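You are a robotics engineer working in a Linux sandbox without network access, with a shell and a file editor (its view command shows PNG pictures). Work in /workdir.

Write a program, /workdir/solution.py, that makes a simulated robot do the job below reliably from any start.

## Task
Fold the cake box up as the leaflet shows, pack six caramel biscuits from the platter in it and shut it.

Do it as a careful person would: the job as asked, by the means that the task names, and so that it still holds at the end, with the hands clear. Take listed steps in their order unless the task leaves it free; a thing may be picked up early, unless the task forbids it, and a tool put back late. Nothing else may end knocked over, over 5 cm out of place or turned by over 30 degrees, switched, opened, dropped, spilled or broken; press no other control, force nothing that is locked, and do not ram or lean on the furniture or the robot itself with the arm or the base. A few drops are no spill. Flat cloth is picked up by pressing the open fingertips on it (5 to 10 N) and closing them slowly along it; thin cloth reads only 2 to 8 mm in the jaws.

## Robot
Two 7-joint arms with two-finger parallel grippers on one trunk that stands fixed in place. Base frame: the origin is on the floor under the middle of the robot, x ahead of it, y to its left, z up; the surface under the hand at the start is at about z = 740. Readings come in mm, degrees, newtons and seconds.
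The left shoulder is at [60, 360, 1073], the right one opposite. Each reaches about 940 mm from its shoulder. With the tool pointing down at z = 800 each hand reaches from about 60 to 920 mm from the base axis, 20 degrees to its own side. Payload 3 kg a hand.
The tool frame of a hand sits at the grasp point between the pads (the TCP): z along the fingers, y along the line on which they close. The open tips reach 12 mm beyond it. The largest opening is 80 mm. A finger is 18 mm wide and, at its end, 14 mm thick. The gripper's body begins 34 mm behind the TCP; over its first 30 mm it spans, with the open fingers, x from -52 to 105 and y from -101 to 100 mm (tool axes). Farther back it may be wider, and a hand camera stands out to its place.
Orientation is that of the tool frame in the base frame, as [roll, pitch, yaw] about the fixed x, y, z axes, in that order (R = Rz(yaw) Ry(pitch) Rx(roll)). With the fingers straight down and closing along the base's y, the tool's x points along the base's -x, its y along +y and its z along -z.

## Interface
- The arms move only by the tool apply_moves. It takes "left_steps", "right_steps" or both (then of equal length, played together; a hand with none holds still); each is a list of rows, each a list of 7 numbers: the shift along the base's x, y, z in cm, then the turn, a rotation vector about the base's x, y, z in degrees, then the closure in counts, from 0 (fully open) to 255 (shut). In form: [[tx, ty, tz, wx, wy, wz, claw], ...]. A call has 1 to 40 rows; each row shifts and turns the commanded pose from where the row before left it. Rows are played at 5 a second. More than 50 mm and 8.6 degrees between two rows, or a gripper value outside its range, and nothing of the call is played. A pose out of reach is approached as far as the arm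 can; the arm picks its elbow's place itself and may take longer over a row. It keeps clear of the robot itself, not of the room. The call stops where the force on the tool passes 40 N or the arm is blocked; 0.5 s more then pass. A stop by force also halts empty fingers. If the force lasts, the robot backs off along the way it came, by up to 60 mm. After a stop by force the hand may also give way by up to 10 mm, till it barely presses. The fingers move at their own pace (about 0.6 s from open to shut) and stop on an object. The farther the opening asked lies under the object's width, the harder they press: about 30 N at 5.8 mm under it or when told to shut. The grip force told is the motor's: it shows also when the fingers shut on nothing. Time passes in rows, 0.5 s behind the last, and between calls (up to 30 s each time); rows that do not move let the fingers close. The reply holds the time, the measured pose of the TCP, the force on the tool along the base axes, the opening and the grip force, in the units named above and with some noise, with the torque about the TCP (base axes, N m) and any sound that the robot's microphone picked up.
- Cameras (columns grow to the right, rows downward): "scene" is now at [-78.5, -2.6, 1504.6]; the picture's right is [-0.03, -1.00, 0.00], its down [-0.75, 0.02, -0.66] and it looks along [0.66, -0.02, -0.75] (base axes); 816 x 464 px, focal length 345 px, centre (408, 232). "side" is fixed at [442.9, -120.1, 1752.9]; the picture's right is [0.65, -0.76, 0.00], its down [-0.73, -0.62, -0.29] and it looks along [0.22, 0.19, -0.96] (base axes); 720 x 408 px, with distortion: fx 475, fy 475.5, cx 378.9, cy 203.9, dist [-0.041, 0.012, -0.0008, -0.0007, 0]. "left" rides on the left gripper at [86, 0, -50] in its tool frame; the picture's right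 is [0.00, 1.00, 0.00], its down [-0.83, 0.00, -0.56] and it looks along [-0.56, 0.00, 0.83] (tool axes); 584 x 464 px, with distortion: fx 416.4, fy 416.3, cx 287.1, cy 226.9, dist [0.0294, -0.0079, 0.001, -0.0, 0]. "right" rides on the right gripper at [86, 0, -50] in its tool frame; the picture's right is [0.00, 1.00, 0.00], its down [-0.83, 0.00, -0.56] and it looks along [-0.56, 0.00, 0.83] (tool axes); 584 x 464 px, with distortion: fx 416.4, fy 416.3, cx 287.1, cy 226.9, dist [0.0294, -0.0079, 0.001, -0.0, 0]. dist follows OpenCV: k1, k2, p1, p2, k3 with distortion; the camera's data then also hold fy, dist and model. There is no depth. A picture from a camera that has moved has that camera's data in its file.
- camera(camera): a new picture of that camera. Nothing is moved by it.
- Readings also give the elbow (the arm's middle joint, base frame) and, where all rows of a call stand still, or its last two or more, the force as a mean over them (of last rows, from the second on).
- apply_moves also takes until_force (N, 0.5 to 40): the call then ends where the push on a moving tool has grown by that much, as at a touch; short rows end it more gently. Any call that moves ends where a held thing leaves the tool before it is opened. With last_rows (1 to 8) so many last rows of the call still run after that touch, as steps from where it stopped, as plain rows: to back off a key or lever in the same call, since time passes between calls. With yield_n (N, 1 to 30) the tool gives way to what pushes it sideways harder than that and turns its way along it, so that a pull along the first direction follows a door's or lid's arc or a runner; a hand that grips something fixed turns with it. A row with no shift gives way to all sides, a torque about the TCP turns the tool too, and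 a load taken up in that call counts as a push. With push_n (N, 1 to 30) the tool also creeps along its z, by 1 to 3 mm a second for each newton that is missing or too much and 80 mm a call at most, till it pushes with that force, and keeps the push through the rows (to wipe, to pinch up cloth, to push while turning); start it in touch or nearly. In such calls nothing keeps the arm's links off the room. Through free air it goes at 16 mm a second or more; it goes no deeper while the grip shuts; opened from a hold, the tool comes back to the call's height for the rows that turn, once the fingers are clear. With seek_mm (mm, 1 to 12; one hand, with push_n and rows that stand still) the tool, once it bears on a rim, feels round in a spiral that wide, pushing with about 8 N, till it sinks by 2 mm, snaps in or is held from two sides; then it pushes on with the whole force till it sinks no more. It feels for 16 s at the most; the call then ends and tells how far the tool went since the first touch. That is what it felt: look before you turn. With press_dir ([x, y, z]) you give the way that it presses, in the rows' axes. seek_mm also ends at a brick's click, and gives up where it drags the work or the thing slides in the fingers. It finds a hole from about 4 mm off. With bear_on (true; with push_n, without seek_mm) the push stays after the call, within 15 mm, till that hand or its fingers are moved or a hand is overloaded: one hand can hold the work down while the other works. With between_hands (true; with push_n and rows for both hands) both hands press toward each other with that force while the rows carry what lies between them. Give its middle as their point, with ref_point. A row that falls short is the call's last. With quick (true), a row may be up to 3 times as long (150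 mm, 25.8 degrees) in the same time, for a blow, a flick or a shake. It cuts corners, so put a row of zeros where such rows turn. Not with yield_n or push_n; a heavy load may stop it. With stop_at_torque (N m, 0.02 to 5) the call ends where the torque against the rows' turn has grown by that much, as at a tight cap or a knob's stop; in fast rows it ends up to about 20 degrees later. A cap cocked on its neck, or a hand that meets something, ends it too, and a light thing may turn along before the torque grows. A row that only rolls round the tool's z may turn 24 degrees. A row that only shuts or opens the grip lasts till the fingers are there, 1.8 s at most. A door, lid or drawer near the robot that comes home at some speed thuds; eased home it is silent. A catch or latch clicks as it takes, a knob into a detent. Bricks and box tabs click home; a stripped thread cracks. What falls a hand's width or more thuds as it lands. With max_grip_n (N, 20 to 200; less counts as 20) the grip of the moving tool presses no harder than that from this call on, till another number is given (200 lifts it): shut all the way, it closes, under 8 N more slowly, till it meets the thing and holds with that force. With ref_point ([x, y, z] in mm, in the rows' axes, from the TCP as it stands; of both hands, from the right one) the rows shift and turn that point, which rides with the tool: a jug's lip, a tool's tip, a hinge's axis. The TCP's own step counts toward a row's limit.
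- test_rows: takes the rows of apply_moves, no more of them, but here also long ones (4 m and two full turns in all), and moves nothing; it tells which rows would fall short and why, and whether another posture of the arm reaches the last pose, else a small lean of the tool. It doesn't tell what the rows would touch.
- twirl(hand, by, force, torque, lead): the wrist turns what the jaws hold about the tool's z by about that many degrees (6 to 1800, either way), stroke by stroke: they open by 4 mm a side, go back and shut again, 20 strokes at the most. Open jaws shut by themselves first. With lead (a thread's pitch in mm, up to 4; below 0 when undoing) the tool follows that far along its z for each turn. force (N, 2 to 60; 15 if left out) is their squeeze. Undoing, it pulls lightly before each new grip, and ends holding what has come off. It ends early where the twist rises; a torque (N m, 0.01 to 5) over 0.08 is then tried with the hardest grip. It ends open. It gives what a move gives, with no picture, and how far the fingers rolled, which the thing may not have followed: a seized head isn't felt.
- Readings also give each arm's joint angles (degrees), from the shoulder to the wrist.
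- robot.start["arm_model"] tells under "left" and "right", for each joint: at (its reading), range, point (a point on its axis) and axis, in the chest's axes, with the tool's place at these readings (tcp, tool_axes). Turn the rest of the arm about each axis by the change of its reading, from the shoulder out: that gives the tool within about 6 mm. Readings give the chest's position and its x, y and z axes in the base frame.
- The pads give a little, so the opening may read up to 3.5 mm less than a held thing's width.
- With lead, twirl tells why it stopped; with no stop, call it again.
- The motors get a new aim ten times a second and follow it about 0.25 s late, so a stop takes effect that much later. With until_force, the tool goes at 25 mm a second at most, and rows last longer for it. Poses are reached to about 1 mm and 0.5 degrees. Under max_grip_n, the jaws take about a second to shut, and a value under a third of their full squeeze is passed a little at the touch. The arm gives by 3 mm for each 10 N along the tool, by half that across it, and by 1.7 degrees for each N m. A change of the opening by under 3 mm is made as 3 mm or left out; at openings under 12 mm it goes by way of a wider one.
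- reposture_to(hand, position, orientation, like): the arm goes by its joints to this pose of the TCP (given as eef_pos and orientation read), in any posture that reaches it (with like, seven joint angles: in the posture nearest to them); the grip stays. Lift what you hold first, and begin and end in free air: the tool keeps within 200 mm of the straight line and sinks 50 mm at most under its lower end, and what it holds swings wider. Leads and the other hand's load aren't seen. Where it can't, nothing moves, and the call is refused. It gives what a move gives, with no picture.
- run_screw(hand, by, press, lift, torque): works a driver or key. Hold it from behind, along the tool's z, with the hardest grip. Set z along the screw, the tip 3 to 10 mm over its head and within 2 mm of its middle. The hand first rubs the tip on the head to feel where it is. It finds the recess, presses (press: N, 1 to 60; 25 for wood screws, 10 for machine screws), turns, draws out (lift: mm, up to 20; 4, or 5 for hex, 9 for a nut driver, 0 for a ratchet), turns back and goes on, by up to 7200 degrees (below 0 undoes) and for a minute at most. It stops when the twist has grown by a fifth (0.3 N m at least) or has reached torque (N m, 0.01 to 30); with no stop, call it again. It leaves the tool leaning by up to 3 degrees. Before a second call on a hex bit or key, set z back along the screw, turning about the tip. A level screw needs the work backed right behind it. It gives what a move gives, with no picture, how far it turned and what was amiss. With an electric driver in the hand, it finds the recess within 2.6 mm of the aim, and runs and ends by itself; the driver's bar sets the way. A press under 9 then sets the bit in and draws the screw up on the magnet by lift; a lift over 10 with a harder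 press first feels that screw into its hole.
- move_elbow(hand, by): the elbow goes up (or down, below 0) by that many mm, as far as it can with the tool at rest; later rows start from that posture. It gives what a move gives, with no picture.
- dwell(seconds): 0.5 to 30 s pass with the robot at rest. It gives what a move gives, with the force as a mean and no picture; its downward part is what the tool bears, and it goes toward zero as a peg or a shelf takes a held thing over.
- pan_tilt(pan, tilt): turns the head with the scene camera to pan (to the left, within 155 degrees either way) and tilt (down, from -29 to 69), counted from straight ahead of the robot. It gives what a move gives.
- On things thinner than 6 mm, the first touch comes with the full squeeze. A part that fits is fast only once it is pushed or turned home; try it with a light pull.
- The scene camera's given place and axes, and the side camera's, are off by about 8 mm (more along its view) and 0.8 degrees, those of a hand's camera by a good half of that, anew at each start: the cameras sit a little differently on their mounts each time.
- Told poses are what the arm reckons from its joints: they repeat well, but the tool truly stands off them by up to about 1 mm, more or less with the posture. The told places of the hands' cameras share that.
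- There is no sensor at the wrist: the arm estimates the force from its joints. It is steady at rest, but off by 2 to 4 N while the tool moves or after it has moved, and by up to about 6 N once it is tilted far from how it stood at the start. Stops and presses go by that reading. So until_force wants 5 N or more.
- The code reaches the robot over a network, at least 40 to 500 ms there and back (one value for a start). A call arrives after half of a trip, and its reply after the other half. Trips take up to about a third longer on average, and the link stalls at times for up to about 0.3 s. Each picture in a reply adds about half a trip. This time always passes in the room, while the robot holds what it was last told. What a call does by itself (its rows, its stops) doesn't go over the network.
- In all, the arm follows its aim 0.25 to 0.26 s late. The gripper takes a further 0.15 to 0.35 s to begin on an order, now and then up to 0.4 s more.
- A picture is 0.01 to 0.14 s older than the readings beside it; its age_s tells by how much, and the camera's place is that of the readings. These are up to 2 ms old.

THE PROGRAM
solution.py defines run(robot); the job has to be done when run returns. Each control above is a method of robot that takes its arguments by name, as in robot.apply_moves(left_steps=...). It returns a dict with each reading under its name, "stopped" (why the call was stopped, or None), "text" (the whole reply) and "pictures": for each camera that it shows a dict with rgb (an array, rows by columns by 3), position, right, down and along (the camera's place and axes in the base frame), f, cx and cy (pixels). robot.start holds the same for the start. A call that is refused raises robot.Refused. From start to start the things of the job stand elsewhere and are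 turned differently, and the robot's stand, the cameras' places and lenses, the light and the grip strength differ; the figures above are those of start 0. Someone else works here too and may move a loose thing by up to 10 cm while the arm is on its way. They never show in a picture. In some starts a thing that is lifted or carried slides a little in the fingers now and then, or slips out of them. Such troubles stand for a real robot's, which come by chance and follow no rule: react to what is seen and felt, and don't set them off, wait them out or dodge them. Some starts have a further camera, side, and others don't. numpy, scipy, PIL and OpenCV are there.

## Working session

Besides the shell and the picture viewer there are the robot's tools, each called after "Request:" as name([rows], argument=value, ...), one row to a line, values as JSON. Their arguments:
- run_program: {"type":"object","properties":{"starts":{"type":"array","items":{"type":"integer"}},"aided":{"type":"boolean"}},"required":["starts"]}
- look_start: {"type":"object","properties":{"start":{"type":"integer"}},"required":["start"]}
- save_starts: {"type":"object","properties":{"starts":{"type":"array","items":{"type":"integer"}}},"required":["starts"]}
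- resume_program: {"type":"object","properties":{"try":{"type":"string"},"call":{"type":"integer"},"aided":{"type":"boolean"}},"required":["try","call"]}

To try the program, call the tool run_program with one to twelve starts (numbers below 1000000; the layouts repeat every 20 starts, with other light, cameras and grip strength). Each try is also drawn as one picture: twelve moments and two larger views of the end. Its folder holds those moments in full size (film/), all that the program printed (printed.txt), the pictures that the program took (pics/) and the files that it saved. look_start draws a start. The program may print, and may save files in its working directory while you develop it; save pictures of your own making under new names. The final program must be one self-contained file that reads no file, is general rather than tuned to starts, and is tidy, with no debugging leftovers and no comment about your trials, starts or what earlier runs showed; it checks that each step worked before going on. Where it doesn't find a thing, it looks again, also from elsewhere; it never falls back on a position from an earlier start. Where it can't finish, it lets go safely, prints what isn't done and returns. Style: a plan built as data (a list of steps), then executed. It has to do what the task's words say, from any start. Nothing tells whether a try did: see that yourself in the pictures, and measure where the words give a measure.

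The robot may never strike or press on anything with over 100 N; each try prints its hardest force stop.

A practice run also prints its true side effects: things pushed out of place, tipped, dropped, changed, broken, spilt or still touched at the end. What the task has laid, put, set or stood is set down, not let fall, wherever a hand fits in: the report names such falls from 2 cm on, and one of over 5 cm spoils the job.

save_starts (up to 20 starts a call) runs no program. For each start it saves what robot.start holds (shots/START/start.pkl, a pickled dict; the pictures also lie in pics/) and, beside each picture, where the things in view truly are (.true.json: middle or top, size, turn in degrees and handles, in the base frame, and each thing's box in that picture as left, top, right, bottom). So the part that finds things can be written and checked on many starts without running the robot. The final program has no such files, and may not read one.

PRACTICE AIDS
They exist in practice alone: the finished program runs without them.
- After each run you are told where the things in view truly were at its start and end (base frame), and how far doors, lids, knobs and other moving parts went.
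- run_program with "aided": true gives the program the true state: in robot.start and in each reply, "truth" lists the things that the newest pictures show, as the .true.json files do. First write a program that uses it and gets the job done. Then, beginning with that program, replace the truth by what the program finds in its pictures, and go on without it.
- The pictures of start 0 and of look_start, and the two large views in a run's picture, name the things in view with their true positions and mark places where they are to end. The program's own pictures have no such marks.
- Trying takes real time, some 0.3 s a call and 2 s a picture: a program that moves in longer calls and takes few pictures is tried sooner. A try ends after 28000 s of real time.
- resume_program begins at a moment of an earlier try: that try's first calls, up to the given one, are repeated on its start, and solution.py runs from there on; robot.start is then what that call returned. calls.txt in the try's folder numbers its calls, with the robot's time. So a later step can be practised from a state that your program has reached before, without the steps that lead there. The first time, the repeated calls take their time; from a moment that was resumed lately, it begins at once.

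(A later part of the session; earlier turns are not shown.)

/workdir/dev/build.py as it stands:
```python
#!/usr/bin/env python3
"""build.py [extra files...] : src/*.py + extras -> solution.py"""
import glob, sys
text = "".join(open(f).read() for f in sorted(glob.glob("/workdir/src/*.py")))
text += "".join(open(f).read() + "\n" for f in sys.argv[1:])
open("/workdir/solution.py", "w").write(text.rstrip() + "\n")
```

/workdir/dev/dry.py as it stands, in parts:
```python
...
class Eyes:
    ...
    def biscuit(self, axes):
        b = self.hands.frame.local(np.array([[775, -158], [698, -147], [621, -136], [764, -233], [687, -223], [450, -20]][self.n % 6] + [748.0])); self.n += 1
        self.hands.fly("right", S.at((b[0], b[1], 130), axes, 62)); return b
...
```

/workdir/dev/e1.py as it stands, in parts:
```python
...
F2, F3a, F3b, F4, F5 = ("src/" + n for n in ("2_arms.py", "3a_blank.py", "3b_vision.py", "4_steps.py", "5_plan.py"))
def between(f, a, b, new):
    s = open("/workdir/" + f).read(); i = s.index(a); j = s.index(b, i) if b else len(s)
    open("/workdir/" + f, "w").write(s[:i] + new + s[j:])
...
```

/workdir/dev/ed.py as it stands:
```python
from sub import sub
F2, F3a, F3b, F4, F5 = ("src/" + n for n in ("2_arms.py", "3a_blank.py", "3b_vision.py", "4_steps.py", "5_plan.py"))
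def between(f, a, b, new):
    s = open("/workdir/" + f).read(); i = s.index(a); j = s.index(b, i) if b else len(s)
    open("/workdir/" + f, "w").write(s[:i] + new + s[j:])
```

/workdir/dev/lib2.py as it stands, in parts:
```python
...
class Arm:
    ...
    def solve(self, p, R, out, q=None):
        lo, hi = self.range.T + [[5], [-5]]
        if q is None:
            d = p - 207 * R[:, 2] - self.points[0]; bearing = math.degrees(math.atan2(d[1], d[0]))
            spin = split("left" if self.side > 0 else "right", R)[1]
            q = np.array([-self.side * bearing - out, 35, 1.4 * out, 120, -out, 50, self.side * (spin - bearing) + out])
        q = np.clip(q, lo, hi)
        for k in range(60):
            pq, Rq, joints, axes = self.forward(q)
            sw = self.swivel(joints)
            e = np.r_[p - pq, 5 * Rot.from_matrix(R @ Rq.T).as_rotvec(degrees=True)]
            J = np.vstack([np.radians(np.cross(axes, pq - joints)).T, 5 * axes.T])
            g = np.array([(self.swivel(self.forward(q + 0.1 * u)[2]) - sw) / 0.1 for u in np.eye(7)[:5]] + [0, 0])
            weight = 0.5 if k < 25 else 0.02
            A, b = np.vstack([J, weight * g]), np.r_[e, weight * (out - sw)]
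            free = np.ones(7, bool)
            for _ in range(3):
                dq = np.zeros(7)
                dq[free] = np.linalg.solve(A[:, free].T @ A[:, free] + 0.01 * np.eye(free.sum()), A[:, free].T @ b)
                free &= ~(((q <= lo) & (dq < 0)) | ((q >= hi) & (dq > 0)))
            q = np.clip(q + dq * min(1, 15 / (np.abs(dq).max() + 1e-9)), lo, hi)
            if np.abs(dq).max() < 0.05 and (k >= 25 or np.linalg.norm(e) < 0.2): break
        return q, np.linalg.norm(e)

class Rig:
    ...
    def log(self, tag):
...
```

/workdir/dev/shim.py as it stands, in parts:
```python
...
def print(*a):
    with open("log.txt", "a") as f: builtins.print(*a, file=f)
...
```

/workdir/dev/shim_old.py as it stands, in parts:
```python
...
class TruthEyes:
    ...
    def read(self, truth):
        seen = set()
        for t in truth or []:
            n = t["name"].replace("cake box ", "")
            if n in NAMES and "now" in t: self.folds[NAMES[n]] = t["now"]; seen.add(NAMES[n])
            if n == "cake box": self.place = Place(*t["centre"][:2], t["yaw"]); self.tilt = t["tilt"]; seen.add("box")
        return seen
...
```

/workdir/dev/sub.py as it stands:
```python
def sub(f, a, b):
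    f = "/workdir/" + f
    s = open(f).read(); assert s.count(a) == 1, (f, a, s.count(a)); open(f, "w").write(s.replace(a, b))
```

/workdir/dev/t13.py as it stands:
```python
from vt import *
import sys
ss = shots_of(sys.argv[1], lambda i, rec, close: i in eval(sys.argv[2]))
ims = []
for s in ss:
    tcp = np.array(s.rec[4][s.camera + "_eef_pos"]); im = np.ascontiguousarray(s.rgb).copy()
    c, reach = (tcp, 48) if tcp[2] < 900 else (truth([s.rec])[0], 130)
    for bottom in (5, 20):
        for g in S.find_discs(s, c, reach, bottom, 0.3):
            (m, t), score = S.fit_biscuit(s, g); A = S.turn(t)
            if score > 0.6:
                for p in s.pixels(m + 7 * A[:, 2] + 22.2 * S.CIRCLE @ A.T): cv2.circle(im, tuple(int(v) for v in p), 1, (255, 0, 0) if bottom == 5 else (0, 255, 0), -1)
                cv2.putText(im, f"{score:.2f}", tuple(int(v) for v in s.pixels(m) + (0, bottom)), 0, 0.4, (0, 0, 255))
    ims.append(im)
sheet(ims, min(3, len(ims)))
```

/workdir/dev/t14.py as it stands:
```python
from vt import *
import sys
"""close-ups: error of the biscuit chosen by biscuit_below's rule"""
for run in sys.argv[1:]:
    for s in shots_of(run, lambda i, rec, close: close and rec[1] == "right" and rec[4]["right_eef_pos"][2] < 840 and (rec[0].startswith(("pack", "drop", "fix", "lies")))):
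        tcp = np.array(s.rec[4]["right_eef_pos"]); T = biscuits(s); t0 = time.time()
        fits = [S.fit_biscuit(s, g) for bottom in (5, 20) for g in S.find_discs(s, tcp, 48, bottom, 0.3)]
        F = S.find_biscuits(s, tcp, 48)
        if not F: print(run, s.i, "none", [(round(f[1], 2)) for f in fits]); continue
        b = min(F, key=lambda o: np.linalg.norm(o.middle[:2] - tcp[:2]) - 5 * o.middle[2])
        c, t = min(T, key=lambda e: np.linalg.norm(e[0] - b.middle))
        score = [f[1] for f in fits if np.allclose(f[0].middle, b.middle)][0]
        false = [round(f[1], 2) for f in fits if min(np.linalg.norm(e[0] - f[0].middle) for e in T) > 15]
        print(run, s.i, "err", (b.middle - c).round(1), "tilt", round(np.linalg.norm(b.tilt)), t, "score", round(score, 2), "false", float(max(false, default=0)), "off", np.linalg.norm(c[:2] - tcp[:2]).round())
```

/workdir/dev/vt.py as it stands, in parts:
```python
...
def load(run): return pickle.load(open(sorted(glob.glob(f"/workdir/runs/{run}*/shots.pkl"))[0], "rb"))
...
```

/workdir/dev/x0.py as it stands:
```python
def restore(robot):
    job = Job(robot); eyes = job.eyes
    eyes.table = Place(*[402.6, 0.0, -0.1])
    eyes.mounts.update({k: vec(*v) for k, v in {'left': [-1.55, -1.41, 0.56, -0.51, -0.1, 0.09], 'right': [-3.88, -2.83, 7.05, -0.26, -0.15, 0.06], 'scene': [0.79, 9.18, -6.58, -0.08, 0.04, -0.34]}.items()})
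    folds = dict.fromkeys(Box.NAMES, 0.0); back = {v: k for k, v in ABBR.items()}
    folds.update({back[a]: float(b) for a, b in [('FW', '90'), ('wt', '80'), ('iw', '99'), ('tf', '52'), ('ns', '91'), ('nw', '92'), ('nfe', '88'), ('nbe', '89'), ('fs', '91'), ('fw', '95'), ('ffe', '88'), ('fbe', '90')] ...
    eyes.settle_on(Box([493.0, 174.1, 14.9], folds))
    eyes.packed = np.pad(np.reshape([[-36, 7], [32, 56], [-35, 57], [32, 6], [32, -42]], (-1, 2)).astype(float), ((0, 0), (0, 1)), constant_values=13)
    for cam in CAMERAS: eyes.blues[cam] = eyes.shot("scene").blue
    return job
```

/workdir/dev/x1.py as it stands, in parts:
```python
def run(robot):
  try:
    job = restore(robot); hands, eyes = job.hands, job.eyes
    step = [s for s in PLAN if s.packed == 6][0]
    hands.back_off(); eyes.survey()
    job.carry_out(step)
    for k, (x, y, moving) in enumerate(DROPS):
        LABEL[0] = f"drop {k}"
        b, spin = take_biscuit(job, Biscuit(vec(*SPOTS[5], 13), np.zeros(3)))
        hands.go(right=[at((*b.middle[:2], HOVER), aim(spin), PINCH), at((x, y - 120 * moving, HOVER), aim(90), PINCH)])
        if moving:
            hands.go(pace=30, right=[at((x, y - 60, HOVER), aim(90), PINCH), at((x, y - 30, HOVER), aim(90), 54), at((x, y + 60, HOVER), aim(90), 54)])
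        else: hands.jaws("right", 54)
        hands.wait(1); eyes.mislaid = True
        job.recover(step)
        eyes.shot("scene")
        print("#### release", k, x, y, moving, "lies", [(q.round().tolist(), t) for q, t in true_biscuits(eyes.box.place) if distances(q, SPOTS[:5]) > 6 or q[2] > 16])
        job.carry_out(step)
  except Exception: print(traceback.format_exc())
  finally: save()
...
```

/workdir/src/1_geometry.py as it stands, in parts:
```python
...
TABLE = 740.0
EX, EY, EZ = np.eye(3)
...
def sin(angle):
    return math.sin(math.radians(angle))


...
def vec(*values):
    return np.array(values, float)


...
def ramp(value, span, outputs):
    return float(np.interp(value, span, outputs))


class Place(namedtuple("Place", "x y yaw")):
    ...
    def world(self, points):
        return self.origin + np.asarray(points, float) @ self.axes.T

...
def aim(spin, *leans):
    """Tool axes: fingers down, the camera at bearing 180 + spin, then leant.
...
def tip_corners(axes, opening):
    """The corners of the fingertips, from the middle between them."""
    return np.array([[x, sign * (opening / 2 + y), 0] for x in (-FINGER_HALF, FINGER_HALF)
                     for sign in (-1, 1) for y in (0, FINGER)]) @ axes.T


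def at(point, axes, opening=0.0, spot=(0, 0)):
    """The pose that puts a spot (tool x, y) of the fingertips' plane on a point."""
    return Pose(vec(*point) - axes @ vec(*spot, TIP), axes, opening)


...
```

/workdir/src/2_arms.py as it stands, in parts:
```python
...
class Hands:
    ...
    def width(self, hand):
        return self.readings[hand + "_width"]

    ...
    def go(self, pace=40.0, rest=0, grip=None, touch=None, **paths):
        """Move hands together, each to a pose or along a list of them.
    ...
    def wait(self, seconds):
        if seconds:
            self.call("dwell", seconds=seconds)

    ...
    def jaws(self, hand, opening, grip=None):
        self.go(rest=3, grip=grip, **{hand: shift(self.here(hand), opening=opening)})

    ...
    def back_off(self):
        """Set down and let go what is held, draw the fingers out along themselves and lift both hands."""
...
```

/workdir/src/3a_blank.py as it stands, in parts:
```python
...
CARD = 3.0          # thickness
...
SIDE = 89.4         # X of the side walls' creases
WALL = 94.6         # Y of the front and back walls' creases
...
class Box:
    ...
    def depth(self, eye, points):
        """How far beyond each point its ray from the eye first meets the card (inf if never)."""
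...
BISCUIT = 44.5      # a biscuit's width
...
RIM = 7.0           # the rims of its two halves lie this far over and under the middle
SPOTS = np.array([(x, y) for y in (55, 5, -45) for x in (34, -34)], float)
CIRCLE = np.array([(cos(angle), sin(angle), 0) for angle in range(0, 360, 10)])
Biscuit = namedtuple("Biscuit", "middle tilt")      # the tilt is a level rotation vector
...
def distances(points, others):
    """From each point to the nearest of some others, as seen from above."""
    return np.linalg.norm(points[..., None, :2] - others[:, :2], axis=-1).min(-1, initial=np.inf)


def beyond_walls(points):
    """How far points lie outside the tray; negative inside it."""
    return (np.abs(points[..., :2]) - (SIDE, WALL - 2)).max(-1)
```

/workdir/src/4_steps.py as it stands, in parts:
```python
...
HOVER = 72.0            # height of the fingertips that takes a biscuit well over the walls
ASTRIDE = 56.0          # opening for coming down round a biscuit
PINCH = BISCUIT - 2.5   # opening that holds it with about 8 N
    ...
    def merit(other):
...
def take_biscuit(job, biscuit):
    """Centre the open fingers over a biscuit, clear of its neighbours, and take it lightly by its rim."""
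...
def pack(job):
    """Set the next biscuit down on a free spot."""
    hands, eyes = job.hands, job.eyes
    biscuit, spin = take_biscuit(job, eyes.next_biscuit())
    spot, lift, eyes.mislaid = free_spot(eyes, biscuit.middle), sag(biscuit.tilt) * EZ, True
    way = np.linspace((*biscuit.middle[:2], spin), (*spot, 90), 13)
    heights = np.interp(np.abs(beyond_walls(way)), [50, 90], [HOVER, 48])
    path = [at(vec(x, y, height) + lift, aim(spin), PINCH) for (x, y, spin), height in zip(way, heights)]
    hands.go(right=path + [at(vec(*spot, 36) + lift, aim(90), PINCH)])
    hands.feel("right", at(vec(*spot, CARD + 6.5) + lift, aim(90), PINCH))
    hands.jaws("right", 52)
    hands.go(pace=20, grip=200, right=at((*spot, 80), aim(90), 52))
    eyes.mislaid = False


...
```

Request:
resume_program(try="048_start8", call=594, aided=true)

```text
start 8: the program ran to its end; ended at 1186 s after 32 calls; force stops 0; side effects: cake box inner is still touched; picture: runs/055_start8/film.png
truly, at the start (base frame, mm): cake box middle [544.0, 237.0, 741.0], turned -3.0 degrees; caramel biscuit middle [475.0, -65.0, 758.0], turned -110.0 degrees; cake box inside top [544.0, 239.0, 743.0], turned -3.0 degrees; caramel biscuit middle [619.0, -161.0, 758.0], turned 10.0 degrees; caramel biscuit middle [580.0, -94.0, 758.0], turned -70.0 degrees; caramel biscuit middle [541.0, -26.0, 758.0], turned -150.0 degrees; caramel biscuit middle [514.0, -132.0, 758.0], turned -30.0 degrees; caramel biscuit middle [553.0, -200.0, 758.0], turned 50.0 degrees; red t-shirt middle [776.0, -307.0, 772.0], its own corners (two of the hem, then the upper outer ends) [[758.0, -316.0, 761.0], [779.0, -322.0, 741.0], [795.0, -247.0, 741.0], [800.0, -412.0, 747.0]], the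 middle of its top edge [838.0, -311.0, 741.0], 19% lying open; cake box right side middle [658.0, 232.0, 741.0], turned to 0.0 degrees (shut 90.0, open 0.0); platter middle [547.0, -113.0, 744.0], turned -150.0 degrees; cake box right front ear middle [652.0, 111.0, 741.0], turned to -0.0 degrees (shut 90.0, open 0.0); cake box right back ear middle [663.0, 350.0, 741.0], turned to 0.0 degrees (shut 90.0, open 0.0); cake box leaflet middle [898.0, 194.0, 873.0], turned -93.0 degrees; cake box front wall middle [538.0, 118.0, 741.0], turned to -0.0 degrees (shut 90.0, open 0.0); cake box back wall middle [549.0, 356.0, 741.0], turned to -0.0 degrees (shut 90.0, open 0.0)
truly, at the end (base frame, mm): cake box middle [493.0, 173.0, 741.0], turned 15.0 degrees; caramel biscuit middle [510.0, 236.0, 753.0], turned 60.0 degrees; cake box inside top [493.0, 175.0, 743.0], turned 15.0 degrees; caramel biscuit middle [446.0, 219.0, 753.0], turned -20.0 degrees; caramel biscuit middle [523.0, 187.0, 753.0], turned 140.0 degrees; caramel biscuit middle [458.0, 171.0, 753.0], turned -60.0 degrees; caramel biscuit middle [536.0, 140.0, 753.0], turned 101.0 degrees; caramel biscuit middle [470.0, 123.0, 753.0], turned 20.0 degrees; cake box left front ear middle [459.0, 70.0, 766.0], turned to 89.6 degrees (shut 90.0, open 0.0); cake box inner wall middle [516.0, 89.0, 768.0], turned to 102.6 degrees (shut 90.0, open 0.0); cake box front wall middle [518.0, 82.0, 766.0], turned to 89.6 degrees (shut 90.0, open 0.0); cake box wall top middle [517.0, 85.0, 791.0], turned to 76.3 degrees (shut 90.0, open 0.0); cake box left side middle [407.0, 150.0, 766.0], turned to 89.9 degrees (shut 90.0, open 0.0); cake box right front ear middle [575.0, 101.0, 766.0], turned to 89.6 degrees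 (shut 90.0, open 0.0); cake box right side middle [580.0, 197.0, 766.0], turned to 89.9 degrees (shut 90.0, open 0.0); cake box left back ear middle [409.0, 247.0, 766.0], turned to 87.5 degrees (shut 90.0, open 0.0)
truly, parts that move: cake box right side turns from 90 (shut) to 0 (open) degrees: 0 at the start, 0 to 89.9 on the way, 89.9 at the end; cake box right front ear turns from 90 (shut) to 0 (open) degrees: -0 at the start, -0 to 89.6 on the way, 89.6 at the end; cake box right back ear turns from 90 (shut) to 0 (open) degrees: 0 at the start, 0 to 0 on the way, 0 at the end; cake box front wall turns from 90 (shut) to 0 (open) degrees: -0 at the start, -0 to 89.6 on the way, 89.6 at the end; cake box back wall turns from 90 (shut) to 0 (open) degrees: -0 at the start, -0 to -0 on the way, -0 at the end; cake box wall top turns from 90 (shut) to 0 (open) degrees: 76.2 at the start, 76.2 to 76.3 on the way, 76.3 at the end; cake box inner wall turns from 90 (shut) to 0 (open) degrees: 102.7 at the start, 102.6 to 102.7 on the way, 102.6 at the end; cake box right lid wing turns from 90 (shut) to 0 (open) degrees: 97.8 at the start, 97.8 to 97.8 on the way, 97.8 at the end
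```

```bash
cd /workdir; cat > dev/P <<'E'
#!/bin/bash
# pack log
sed -E 's/ FW9[0-9].*fbe[0-9/]+//; s/ err\[[^]]*\] [01]\.[0-9]+//; s/ +/ /g; s/survey (below|next)/\1/' /workdir/runs/${1}*/log.txt | awk '/^ survey/{n=gsub(/\], \[/,"|"); sub(/ \[\[.*\]\] /, " packed " n+1 " ")} {print}' | cut -c1-${2:-200}
E
chmod +x dev/P; dev/P 055
```

```text
 survey [1140] #3 [493. 174.3 14.9] packed 5 
== pack biscuit 6 (real 11 s)
 next [ 15. -280.1 18. ] 0.4s
 below #6 spin 0 [ 14.3 -280.9 18.5] [-0. 1.] 0 err[-0.7 0.7 0.5] true tilt 0 0.3s
 [1163] apply R[-35. -45. 8.] F[ 0. -0. 0.] w44.3 ['stopped in row 12 (right hand): the force on the tool changed by as much as was asked; the commanded pose now ']
 survey [1171] #7 [493. 174.2 14.9] packed 6 
 below #9 spin -45 [-33.1 -44.3 10.1] [0. 0.] 1 err[ 2.3 -0.8 -2.9] true tilt 0 0.7s
 [1186] apply R[-34. -44. 18.] F[0. 1. 1.] w56.2 ['stopped in row 23 (right hand): the force on the tool changed by as much as was asked; the commanded pose now ']
Traceback (most recent call last):
 File "solution.py", line 1497, in run
 b, spin = take_biscuit(job, Biscuit(vec(*SPOTS[5], 13), np.zeros(3)))
 ~~~~~~~~~~~~^^^^^^^^^^^^^^^^^^^^^^^^^^^^^^^^^^^^^^^^^^^^^^^
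 File "solution.py", line 1183, in take_biscuit
 hands.feel("right", at(biscuit.middle - 4 * EZ, aim(spin), ASTRIDE))
 ~~~~~~~~~~^^^^^^^^^^^^^^^^^^^^^^^^^^^^^^^^^^^^^^^^^^^^^^^^^^^^^^^^^^
 File "solution.py", line 330, in feel
 self.go(pace=2.4, touch=7, **{hand: pose})
 ~~~~~~~^^^^^^^^^^^^^^^^^^^^^^^^^^^^^^^^^^^
 File "solution.py", line 282, in go
 self.call("apply_moves", **{hand + "_steps": steps[first:first + 40] for hand, steps in rows.items()}, **options)
 ~~~~~~~~~^^^^^^^^^^^^^^^^^^^^^^^^^^^^^^^^^^^^^^^^^^^^^^^^^^^^^^^^^^^^^^^^^^^^^^^^^^^^^^^^^^^^^^^^^^^^^^^^^^^^^^^^
 File "solution.py", line 1412, in _logged
 try: _call(self, control, **arguments)
 ~~~~~^^^^^^^^^^^^^^^^^^^^^^^^^^^^
 File "solution.py", line 252, in call
 self.give_up_aims(HANDS, f"a move was stopped: {self.readings['stopped']}")
 ~~~~~~~~~~~~~~~~~^^^^^^^^^^^^^^^^^^^^^^^^^^^^^^^^^^^^^^^^^^^^^^^^^^^^^^^^^^
 File "solution.py", line 257, in give_up_aims
 raise Trouble(why)
<run_path>.Trouble: a move was stopped: stopped in row 23 (right hand): the force on the tool changed by as much as was asked; the commanded pose now lies on the row's line, as far along as the tool g
```

```bash
cd /workdir/dev; cp ed.py e1.py; cat >> e1.py <<'E'
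sub(F3a, '''    """How far points lie outside the tray; negative inside it."""
    return (np.abs(points[..., :2]) - (SIDE, WALL - 2)).max(-1)
''', '''    """How far points lie beyond the inner faces of the tray's walls; negative inside it."""
    return (np.abs(points[..., :2]) - (SIDE - CARD / 2, WALL - 3 * CARD)).max(-1)
''')
between(F4, "    def merit(other)", "    return max(np.arange(-90", '''    def merit(other):
        ahead, corners = -aim(other)[:, 0], biscuit.middle + tip_corners(aim(other), ASTRIDE)
        from_walls = np.sign(beyond_walls(biscuit.middle)) * (beyond_walls(corners) - 4) - 10
        room = min(8, *from_walls, *(distances(corners, others) - BISCUIT / 2))
        uneven = BISCUIT / 2 * sin(abs(biscuit.tilt @ ahead))
        eye = box.place.world(vec(*biscuit.middle[:2], HOVER + 62) - 86 * ahead)
        seen = (box.depth(eye, box.place.world(biscuit.middle + RIM * EZ + 20 * CIRCLE)) > 0).mean()
        return room - 2 * max(0, uneven - 4) + 15 * seen + 2 * (other == spin) - abs(other - 44) / 200

''')
sub(F4, "np.interp(np.abs(beyond_walls(way)), [50, 90], [HOVER, 48])", "np.interp(np.abs(beyond_walls(way) - 5), [50, 90], [HOVER, 48])")
E
python3 e1.py; cd ..; python3 dev/build.py dev/shim.py dev/x0.py dev/x1.py
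```

```text
(no output)
```

Request:
resume_program(try="048_start8", call=594, aided=true)

```text
start 8: the program ran to its end; ended at 1177 s after 30 calls; force stops 0; side effects: none; picture: runs/056_start8/film.png
truly, at the start (base frame, mm): cake box middle [544.0, 237.0, 741.0], turned -3.0 degrees; caramel biscuit middle [475.0, -65.0, 758.0], turned -110.0 degrees; cake box inside top [544.0, 239.0, 743.0], turned -3.0 degrees; caramel biscuit middle [619.0, -161.0, 758.0], turned 10.0 degrees; caramel biscuit middle [580.0, -94.0, 758.0], turned -70.0 degrees; caramel biscuit middle [541.0, -26.0, 758.0], turned -150.0 degrees; caramel biscuit middle [514.0, -132.0, 758.0], turned -30.0 degrees; caramel biscuit middle [553.0, -200.0, 758.0], turned 50.0 degrees; red t-shirt middle [776.0, -307.0, 772.0], its own corners (two of the hem, then the upper outer ends) [[758.0, -316.0, 761.0], [779.0, -322.0, 741.0], [795.0, -247.0, 741.0], [800.0, -412.0, 747.0]], the middle of its top edge [838.0, -311.0, 741.0], 19% lying open; cake box right side middle [658.0, 232.0, 741.0], turned to 0.0 degrees (shut 90.0, open 0.0); platter middle [547.0, -113.0, 744.0], turned -150.0 degrees; cake box right front ear middle [652.0, 111.0, 741.0], turned to -0.0 degrees (shut 90.0, open 0.0); cake box right back ear middle [663.0, 350.0, 741.0], turned to 0.0 degrees (shut 90.0, open 0.0); cake box leaflet middle [898.0, 194.0, 873.0], turned -93.0 degrees; cake box front wall middle [538.0, 118.0, 741.0], turned to -0.0 degrees (shut 90.0, open 0.0); cake box back wall middle [549.0, 356.0, 741.0], turned to -0.0 degrees (shut 90.0, open 0.0)
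truly, at the end (base frame, mm): cake box middle [493.0, 174.0, 741.0], turned 15.0 degrees; caramel biscuit middle [510.0, 236.0, 753.0], turned 60.0 degrees; cake box inside top [493.0, 175.0, 743.0], turned 15.0 degrees; caramel biscuit middle [446.0, 219.0, 753.0], turned -20.0 degrees; caramel biscuit middle [523.0, 187.0, 753.0], turned 140.0 degrees; caramel biscuit middle [458.0, 171.0, 753.0], turned -60.0 degrees; caramel biscuit middle [536.0, 141.0, 753.0], turned 101.0 degrees; caramel biscuit middle [471.0, 122.0, 753.0], turned 21.0 degrees; cake box wall top middle [517.0, 85.0, 791.0], turned to 76.2 degrees (shut 90.0, open 0.0); cake box left front ear middle [459.0, 70.0, 766.0], turned to 89.6 degrees (shut 90.0, open 0.0); cake box inner wall middle [516.0, 89.0, 768.0], turned to 102.7 degrees (shut 90.0, open 0.0); cake box front wall middle [518.0, 82.0, 766.0], turned to 89.6 degrees (shut 90.0, open 0.0); cake box left side middle [407.0, 150.0, 766.0], turned to 89.9 degrees (shut 90.0, open 0.0); cake box right front ear middle [575.0, 101.0, 766.0], turned to 89.6 degrees (shut 90.0, open 0.0); cake box right side middle [580.0, 197.0, 766.0], turned to 89.9 degrees (shut 90.0, open 0.0); cake box left back ear middle [410.0, 247.0, 766.0], turned to 87.5 degrees (shut 90.0, open 0.0)
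truly, parts that move: cake box right side turns from 90 (shut) to 0 (open) degrees: 0 at the start, 0 to 89.9 on the way, 89.9 at the end; cake box right front ear turns from 90 (shut) to 0 (open) degrees: -0 at the start, -0 to 89.6 on the way, 89.6 at the end; cake box right back ear turns from 90 (shut) to 0 (open) degrees: 0 at the start, 0 to 0 on the way, 0 at the end; cake box front wall turns from 90 (shut) to 0 (open) degrees: -0 at the start, -0 to 89.6 on the way, 89.6 at the end; cake box back wall turns from 90 (shut) to 0 (open) degrees: -0 at the start, -0 to -0 on the way, -0 at the end; cake box wall top turns from 90 (shut) to 0 (open) degrees: 76.2 at the start, 76.2 to 76.2 on the way, 76.2 at the end; cake box inner wall turns from 90 (shut) to 0 (open) degrees: 102.7 at the start, 102.7 to 102.7 on the way, 102.7 at the end; cake box right lid wing turns from 90 (shut) to 0 (open) degrees: 97.8 at the start, 97.8 to 97.8 on the way, 97.8 at the end
```

```bash
cd /workdir; dev/P 056
```

```text
 survey [1140] #3 [493. 174.3 14.9] packed 5 
== pack biscuit 6 (real 10 s)
 next [ 15.1 -280.1 18. ] 0.3s
 below #6 spin 0 [ 14.9 -280.6 17.4] [0. 1.] 0 err[-0.2 1. -0.6] true tilt 0 0.3s
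 survey [1171] #7 [493. 174.1 14.9] packed 6 
Traceback (most recent call last):
 File "solution.py", line 1497, in run
 b, spin = take_biscuit(job, Biscuit(vec(*SPOTS[5], 13), np.zeros(3)))
 ~~~~~~~~~~~~^^^^^^^^^^^^^^^^^^^^^^^^^^^^^^^^^^^^^^^^^^^^^^^
 File "solution.py", line 1176, in take_biscuit
 biscuit, others = job.eyes.biscuit_below(guess)
 ~~~~~~~~~~~~~~~~~~~~~~^^^^^^^
 File "solution.py", line 1463, in below
 t0 = time.process_time(); b, others = _below(self, guess); T = true_biscuits(self.box.place); s = ""
 ~~~~~~^^^^^^^^^^^^^
 File "solution.py", line 874, in biscuit_below
 raise Trouble("the biscuit is not where it was seen")
<run_path>.Trouble: the biscuit is not where it was seen
```

```bash
cd /workdir/dev; sed -i 's/score > 0.6/score > 0.45/' t13.py; python3 t14.py 056; python3 t13.py 056 "(9,)"; tail -5 ../runs/056_start8/calls.txt | cut -c1-250
```

```text
056 6 err [ 0.1  1.2 -1.2] tilt 0 0 score 1.19 false 0.0 off 1.0
056 9 none [np.float64(0.72), np.float64(0.67), np.float64(0.35)]
620 1171.4 s camera
621 1173.4 s reposture_to
622 1175.3 s apply_moves
623 1176.7 s apply_moves
624 1176.8 s camera
```

View /workdir/v/fit.png

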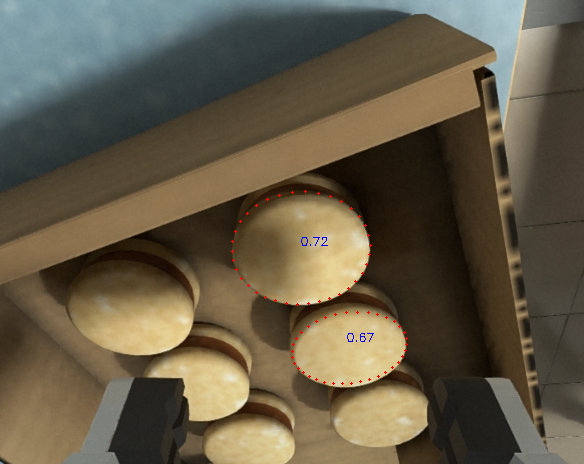

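```bash
cd /workdir/dev; cp ed.py e1.py; cat >> e1.py <<'E'
sub(F3b, '''        if score > 0.8 and all(math.dist''', '''        least = ramp(biscuit.middle[2] - TABLE, [19, 25], [0.55, 0.8])
        if score > least and all(math.dist''')
E
python3 e1.py; cd ..; python3 - <<'E'
p="dev/x1.py"; s=open(p).read()
s=s.replace('''        b, spin = take_biscuit(job, Biscuit(vec(*SPOTS[5], 13), np.zeros(3)))
''','''        for _ in range(3):
            try: b, spin = take_biscuit(job, Biscuit(vec(*SPOTS[5], 13), np.zeros(3))); break
            except Trouble as t: print("TROUBLE", t); hands.back_off()
''')
open(p,"w").write(s)
E
python3 dev/build.py dev/shim.py dev/x0.py dev/x1.py
```

```text
(no output)
```

Request:
resume_program(try="048_start8", call=594, aided=true)

```text
start 8: the program ran to its end; ended at 1189 s after 35 calls; force stops 0; side effects: caramel cake was dropped, not set down; caramel biscuit was let fall 5 cm into its place; picture: runs/057_start8/film.png
truly, at the start (base frame, mm): cake box middle [544.0, 237.0, 741.0], turned -3.0 degrees; caramel biscuit middle [475.0, -65.0, 758.0], turned -110.0 degrees; cake box inside top [544.0, 239.0, 743.0], turned -3.0 degrees; caramel biscuit middle [619.0, -161.0, 758.0], turned 10.0 degrees; caramel biscuit middle [580.0, -94.0, 758.0], turned -70.0 degrees; caramel biscuit middle [541.0, -26.0, 758.0], turned -150.0 degrees; caramel biscuit middle [514.0, -132.0, 758.0], turned -30.0 degrees; caramel biscuit middle [553.0, -200.0, 758.0], turned 50.0 degrees; red t-shirt middle [776.0, -307.0, 772.0], its own corners (two of the hem, then the upper outer ends) [[758.0, -316.0, 761.0], [779.0, -322.0, 741.0], [795.0, -247.0, 741.0], [800.0, -412.0, 747.0]], the middle of its top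 edge [838.0, -311.0, 741.0], 19% lying open; cake box right side middle [658.0, 232.0, 741.0], turned to 0.0 degrees (shut 90.0, open 0.0); platter middle [547.0, -113.0, 744.0], turned -150.0 degrees; cake box right front ear middle [652.0, 111.0, 741.0], turned to -0.0 degrees (shut 90.0, open 0.0); cake box right back ear middle [663.0, 350.0, 741.0], turned to 0.0 degrees (shut 90.0, open 0.0); cake box leaflet middle [898.0, 194.0, 873.0], turned -93.0 degrees; cake box front wall middle [538.0, 118.0, 741.0], turned to -0.0 degrees (shut 90.0, open 0.0); cake box back wall middle [549.0, 356.0, 741.0], turned to -0.0 degrees (shut 90.0, open 0.0)
truly, at the end (base frame, mm): cake box middle [492.0, 173.0, 741.0], turned 15.0 degrees; caramel biscuit middle [509.0, 235.0, 753.0], turned 60.0 degrees; cake box inside top [492.0, 174.0, 743.0], turned 15.0 degrees; caramel biscuit middle [445.0, 219.0, 753.0], turned -21.0 degrees; caramel biscuit middle [522.0, 186.0, 753.0], turned 140.0 degrees; caramel biscuit middle [457.0, 171.0, 753.0], turned -60.0 degrees; caramel biscuit middle [534.0, 139.0, 753.0], turned 100.0 degrees; caramel biscuit middle [489.0, 52.0, 764.0], turned 9.0 degrees; cake box wall top middle [515.0, 84.0, 791.0], turned to 76.2 degrees (shut 90.0, open 0.0); cake box left front ear middle [457.0, 69.0, 766.0], turned to 89.6 degrees (shut 90.0, open 0.0); cake box front wall middle [516.0, 81.0, 766.0], turned to 89.6 degrees (shut 90.0, open 0.0); cake box inner wall middle [514.0, 88.0, 768.0], turned to 102.7 degrees (shut 90.0, open 0.0); cake box right front ear middle [574.0, 99.0, 766.0], turned to 89.6 degrees (shut 90.0, open 0.0); cake box left side middle [405.0, 150.0, 766.0], turned to 89.4 degrees (shut 90.0, open 0.0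); cake box right side middle [579.0, 195.0, 766.0], turned to 89.9 degrees (shut 90.0, open 0.0); platter middle [547.0, -113.0, 744.0], turned -150.0 degrees
truly, parts that move: cake box right side turns from 90 (shut) to 0 (open) degrees: 0 at the start, 0 to 89.9 on the way, 89.9 at the end; cake box right front ear turns from 90 (shut) to 0 (open) degrees: -0 at the start, -0 to 89.6 on the way, 89.6 at the end; cake box right back ear turns from 90 (shut) to 0 (open) degrees: 0 at the start, 0 to 0 on the way, 0 at the end; cake box front wall turns from 90 (shut) to 0 (open) degrees: -0 at the start, -0 to 89.6 on the way, 89.6 at the end; cake box back wall turns from 90 (shut) to 0 (open) degrees: -0 at the start, -0 to -0 on the way, -0 at the end; cake box wall top turns from 90 (shut) to 0 (open) degrees: 76.2 at the start, 76.2 to 76.2 on the way, 76.2 at the end; cake box inner wall turns from 90 (shut) to 0 (open) degrees: 102.7 at the start, 102.7 to 102.7 on the way, 102.7 at the end; cake box right lid wing turns from 90 (shut) to 0 (open) degrees: 97.8 at the start, 97.8 to 97.8 on the way, 97.8 at the end
```

```bash
cd /workdir; dev/P 057 160
```

```text
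 survey [1140] #3 [493. 174.3 14.9] packed 5 
== pack biscuit 6 (real 10 s)
 next [ 15. -280.1 18. ] 0.3s
 below #6 spin 0 [ 14.5 -281. 18. ] [-0. 1.] 0 err[-0.5 0.6 -0. ] true tilt 0 0.3s
 survey [1171] #7 [493.1 174.2 14.9] packed 6 
 below #9 spin 68 [-35.9 -42.8 13.8] [-5. 2.] 2 err[-0.4 0.8 0.8] true tilt 0 0.5s
 [1189] apply R[ -34. -108. 71.] F[ 1. 1. -0.] w42.1 ['stopped in row 5 (right hand): the held thing left the tool; the commanded pose is now the measured one']
Traceback (most recent call last):
 File "solution.py", line 1501, in run
 hands.go(right=[at((*b.middle[:2], HOVER), aim(spin), PINCH), at((x, y - 120 * moving, HOVER), aim(90), PINCH)])
 ~~~~~~~~^^^^^^^^^^^^^^^^^^^^^^^^^^^^^^^^^^^^^^^^^^^^^^^^^^^^^^^^^^^^^^^^^^^^^^^^^^^^^^^^^^^^^^^^^^^^^^^^^^^^^^^^
 File "solution.py", line 282, in go
 self.call("apply_moves", **{hand + "_steps": steps[first:first + 40] for hand, steps in rows.items()}, **options)
 ~~~~~~~~~^^^^^^^^^^^^^^^^^^^^^^^^^^^^^^^^^^^^^^^^^^^^^^^^^^^^^^^^^^^^^^^^^^^^^^^^^^^^^^^^^^^^^^^^^^^^^^^^^^^^^^^^
 File "solution.py", line 1413, in _logged
 try: _call(self, control, **arguments)
 ~~~~~^^^^^^^^^^^^^^^^^^^^^^^^^^^^
 File "solution.py", line 252, in call
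 self.give_up_aims(HANDS, f"a move was stopped: {self.readings['stopped']}")
 ~~~~~~~~~~~~~~~~~^^^^^^^^^^^^^^^^^^^^^^^^^^^^^^^^^^^^^^^^^^^^^^^^^^^^^^^^^^
 File "solution.py", line 257, in give_up_aims
 raise Trouble(why)
<run_path>.Trouble: a move was stopped: stopped in row 5 (right hand): the held thing left the tool; the commanded pose is now the measured one
```

```bash
cd /workdir; python3 - <<'E'
p="dev/x1.py"; s=open(p).read()
i=s.index("        hands.go(right=[at((*b.middle[:2], HOVER)"); j=s.index("        hands.wait(1)")
s=s[:i]+'''        try:
            print("   grip", hands.width("right"), hands.readings["right_gripper_force"])
            hands.go(pace=20, right=[at((*b.middle[:2], HOVER), aim(spin), PINCH)] * 2 + [at((x, y - 120 * moving, HOVER), aim(90), PINCH)])
            if moving:
                hands.go(pace=30, right=[at((x, y - 60, HOVER), aim(90), PINCH), at((x, y - 30, HOVER), aim(90), 54), at((x, y + 60, HOVER), aim(90), 54)])
            else: hands.jaws("right", 54)
        except Trouble as t: print("TROUBLE", t)
'''+s[j:]
open(p,"w").write(s)
p="src/4_steps.py"; s=open(p).read()
s=s.replace("hands.go(right=path + [at(vec(*spot, 36)", "hands.go(right=path[:1] + path + [at(vec(*spot, 36)")
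open(p,"w").write(s)
E
python3 dev/build.py dev/shim.py dev/x0.py dev/x1.py
```

```text
(no output)
```

Request:
resume_program(try="048_start8", call=594, aided=true)

```text
start 8: the program ran to its end; ended at 1400 s after 131 calls; force stops 0; side effects: caramel cake was dropped, not set down; caramel biscuit was let fall 5 cm into its place; picture: runs/058_start8/film.png
truly, at the start (base frame, mm): cake box middle [544.0, 237.0, 741.0], turned -3.0 degrees; caramel biscuit middle [475.0, -65.0, 758.0], turned -110.0 degrees; cake box inside top [544.0, 239.0, 743.0], turned -3.0 degrees; caramel biscuit middle [619.0, -161.0, 758.0], turned 10.0 degrees; caramel biscuit middle [580.0, -94.0, 758.0], turned -70.0 degrees; caramel biscuit middle [541.0, -26.0, 758.0], turned -150.0 degrees; caramel biscuit middle [514.0, -132.0, 758.0], turned -30.0 degrees; caramel biscuit middle [553.0, -200.0, 758.0], turned 50.0 degrees; red t-shirt middle [776.0, -307.0, 772.0], its own corners (two of the hem, then the upper outer ends) [[758.0, -316.0, 761.0], [779.0, -322.0, 741.0], [795.0, -247.0, 741.0], [800.0, -412.0, 747.0]], the middle of its top edge [838.0, -311.0, 741.0], 19% lying open; cake box right side middle [658.0, 232.0, 741.0], turned to 0.0 degrees (shut 90.0, open 0.0); platter middle [547.0, -113.0, 744.0], turned -150.0 degrees; cake box right front ear middle [652.0, 111.0, 741.0], turned to -0.0 degrees (shut 90.0, open 0.0); cake box right back ear middle [663.0, 350.0, 741.0], turned to 0.0 degrees (shut 90.0, open 0.0); cake box leaflet middle [898.0, 194.0, 873.0], turned -93.0 degrees; cake box front wall middle [538.0, 118.0, 741.0], turned to -0.0 degrees (shut 90.0, open 0.0); cake box back wall middle [549.0, 356.0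, 741.0], turned to -0.0 degrees (shut 90.0, open 0.0)
truly, at the end (base frame, mm): cake box middle [493.0, 173.0, 741.0], turned 15.0 degrees; caramel biscuit middle [509.0, 236.0, 753.0], turned 60.0 degrees; cake box inside top [492.0, 175.0, 743.0], turned 15.0 degrees; caramel biscuit middle [445.0, 219.0, 753.0], turned -21.0 degrees; caramel biscuit middle [522.0, 187.0, 753.0], turned 140.0 degrees; caramel biscuit middle [457.0, 171.0, 753.0], turned -60.0 degrees; caramel biscuit middle [537.0, 138.0, 753.0], turned -102.0 degrees; caramel biscuit middle [491.0, 49.0, 764.0], turned 5.0 degrees; cake box wall top middle [516.0, 85.0, 791.0], turned to 76.2 degrees (shut 90.0, open 0.0); cake box left front ear middle [457.0, 69.0, 766.0], turned to 89.6 degrees (shut 90.0, open 0.0); cake box front wall middle [517.0, 81.0, 766.0], turned to 89.6 degrees (shut 90.0, open 0.0); cake box inner wall middle [515.0, 88.0, 768.0], turned to 102.7 degrees (shut 90.0, open 0.0); cake box right front ear middle [574.0, 100.0, 766.0], turned to 89.6 degrees (shut 90.0, open 0.0); cake box left side middle [406.0, 150.0, 766.0], turned to 89.8 degrees (shut 90.0, open 0.0); cake box right side middle [579.0, 196.0, 766.0], turned to 89.9 degrees (shut 90.0, open 0.0); platter middle [547.0, -113.0, 744.0], turned -150.0 degrees
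truly, parts that move: cake box right side turns from 90 (shut) to 0 (open) degrees: 0 at the start, 0 to 89.9 on the way, 89.9 at the end; cake box right front ear turns from 90 (shut) to 0 (open) degrees: -0 at the start, -0 to 89.6 on the way, 89.6 at the end; cake box right back ear turns from 90 (shut) to 0 (open) degrees: 0 at the start, 0 to 87.6 on the way, 87.6 at the end; cake box front wall turns from 90 (shut) to 0 (open) degrees: -0 at the start, -0 to 89.6 on the way, 89.6 at the end; cake box back wall turns from 90 (shut) to 0 (open) degrees: -0 at the start, -0 to 2.2 on the way, 2.2 at the end; cake box wall top turns from 90 (shut) to 0 (open) degrees: 76.2 at the start, 76.2 to 76.2 on the way, 76.2 at the end; cake box inner wall turns from 90 (shut) to 0 (open) degrees: 102.7 at the start, 102.7 to 102.7 on the way, 102.7 at the end; cake box right lid wing turns from 90 (shut) to 0 (open) degrees: 97.8 at the start, 97.8 to 97.8 on the way, 97.8 at the end
```

```bash
cd /workdir; dev/P 058 160
```

```text
 survey [1140] #3 [493. 174.3 14.9] packed 5 
== pack biscuit 6 (real 11 s)
 next [ 15.1 -280.1 18. ] 0.3s
 below #6 spin -0 [ 15.7 -280.6 16.8] [ 0. -0.] 0 err[ 0.6 1.1 -1.2] true tilt 0 0.3s
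 survey [1171] #7 [493. 174.3 14.9] packed 6 
 below #9 spin 68 [-35.2 -46.1 13.8] [-3. -1.] 2 err[-0.3 -0.3 0.8] true tilt 0 0.4s
 grip 43.9 11.5
 survey [1211] #10 [492.3 173.8 14.5] packed 5 
#### release 0 -34 -108 0 lies [([-33.0, -120.0, 24.0], 74)]
== pack biscuit 6 (real 71 s)
 next [-27.1 -57.7 15.6] 5.2s
 below #13 spin -67 [ 33.4 -44.4 11.2] [0. 0.] 0 err[ 0.5 -1. -1.8] true tilt 0 0.8s
 below #14 spin -67 [ 33. -43.4 12.6] [1. 2.] 1 err[ 0.1 -0. -0.4] true tilt 0 0.8s
 survey [1255] #15 [492.2 173.7 14.6] packed 5 
pack biscuit 6: the pictures do not show it done
 next [ -32.1 -117.9 24.5] 9.4s
pack biscuit 6: the biscuit is not where it was seen
 survey [1295] #22 [492.2 173.8 14.6] packed 5 
 next [ -32.5 -118.3 24.3] 9.4s
pack biscuit 6: the biscuit is not where it was seen
 survey [1335] #29 [492.1 174.1 14.6] packed 5 
 next [ -33. -119.3 24.8] 10.4s
 below #35 spin 90 [ -33. -113.3 19.5] [-20. 3.] 0 err[-0.3 7.5 -4.5] true tilt 74 0.3s
pack biscuit 6: the biscuit is not where it was seen
 survey [1378] #37 [492. 173.8 14.5] packed 5 
 next [ -32.5 -116.9 22.9] 9.6s
pack biscuit 6: the biscuit is not where it was seen
Traceback (most recent call last):
 File "solution.py", line 1512, in run
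 job.carry_out(step)
 ~~~~~~~~~~~~~^^^^^^
 File "solution.py", line 1457, in carry_out
 LABEL[0] = step.label; print("==", step.label, f"(real {time.time() - T0:.0f} s)"); _carry_out(self, step)
 ~~~~~~~~~~^^^^^^^^^^^^
 File "solution.py", line 1388, in carry_out
 raise Trouble(f"{TRIES} tries to {step.label} failed")
<run_path>.Trouble: 5 tries to pack biscuit 6 failed
```

```bash
cd /workdir/dev; sed -i 's/c, reach = (tcp, 48) if tcp\[2\] < 900 else (truth(\[s.rec\])\[0\], 130)/c, reach = (tcp, 48) if tcp[2] < 900 else ((492, 130), 130)/' t13.py; python3 t13.py 058 "(10,11,21,35,36,20)"; python3 -c "
from vt import *
for i,r in enumerate(load('058')): print(i, r[1], r[4]['right_eef_pos'], r[4]['right_orientation']) if 16<i<23 or i in (35,36) else 0"
```

```text
17 scene [477.1, 26.5, 960.2] [179.9, 0.1, -90.1]
18 right [552.9, -120.0, 980.0] [179.9, 0.3, -179.9]
19 scene [552.9, -120.0, 980.0] [179.9, 0.3, -179.9]
20 right [552.5, -120.0, 980.3] [179.8, 0.1, -90.1]
21 right [490.8, 51.0, 823.3] [179.9, -0.1, -75.4]
22 left [477.2, 26.9, 959.7] [180.0, -0.2, -90.0]
35 right [490.3, 49.5, 823.8] [-179.9, -0.1, -75.4]
36 right [488.7, 55.2, 823.7] [-179.9, -0.1, -75.4]
```

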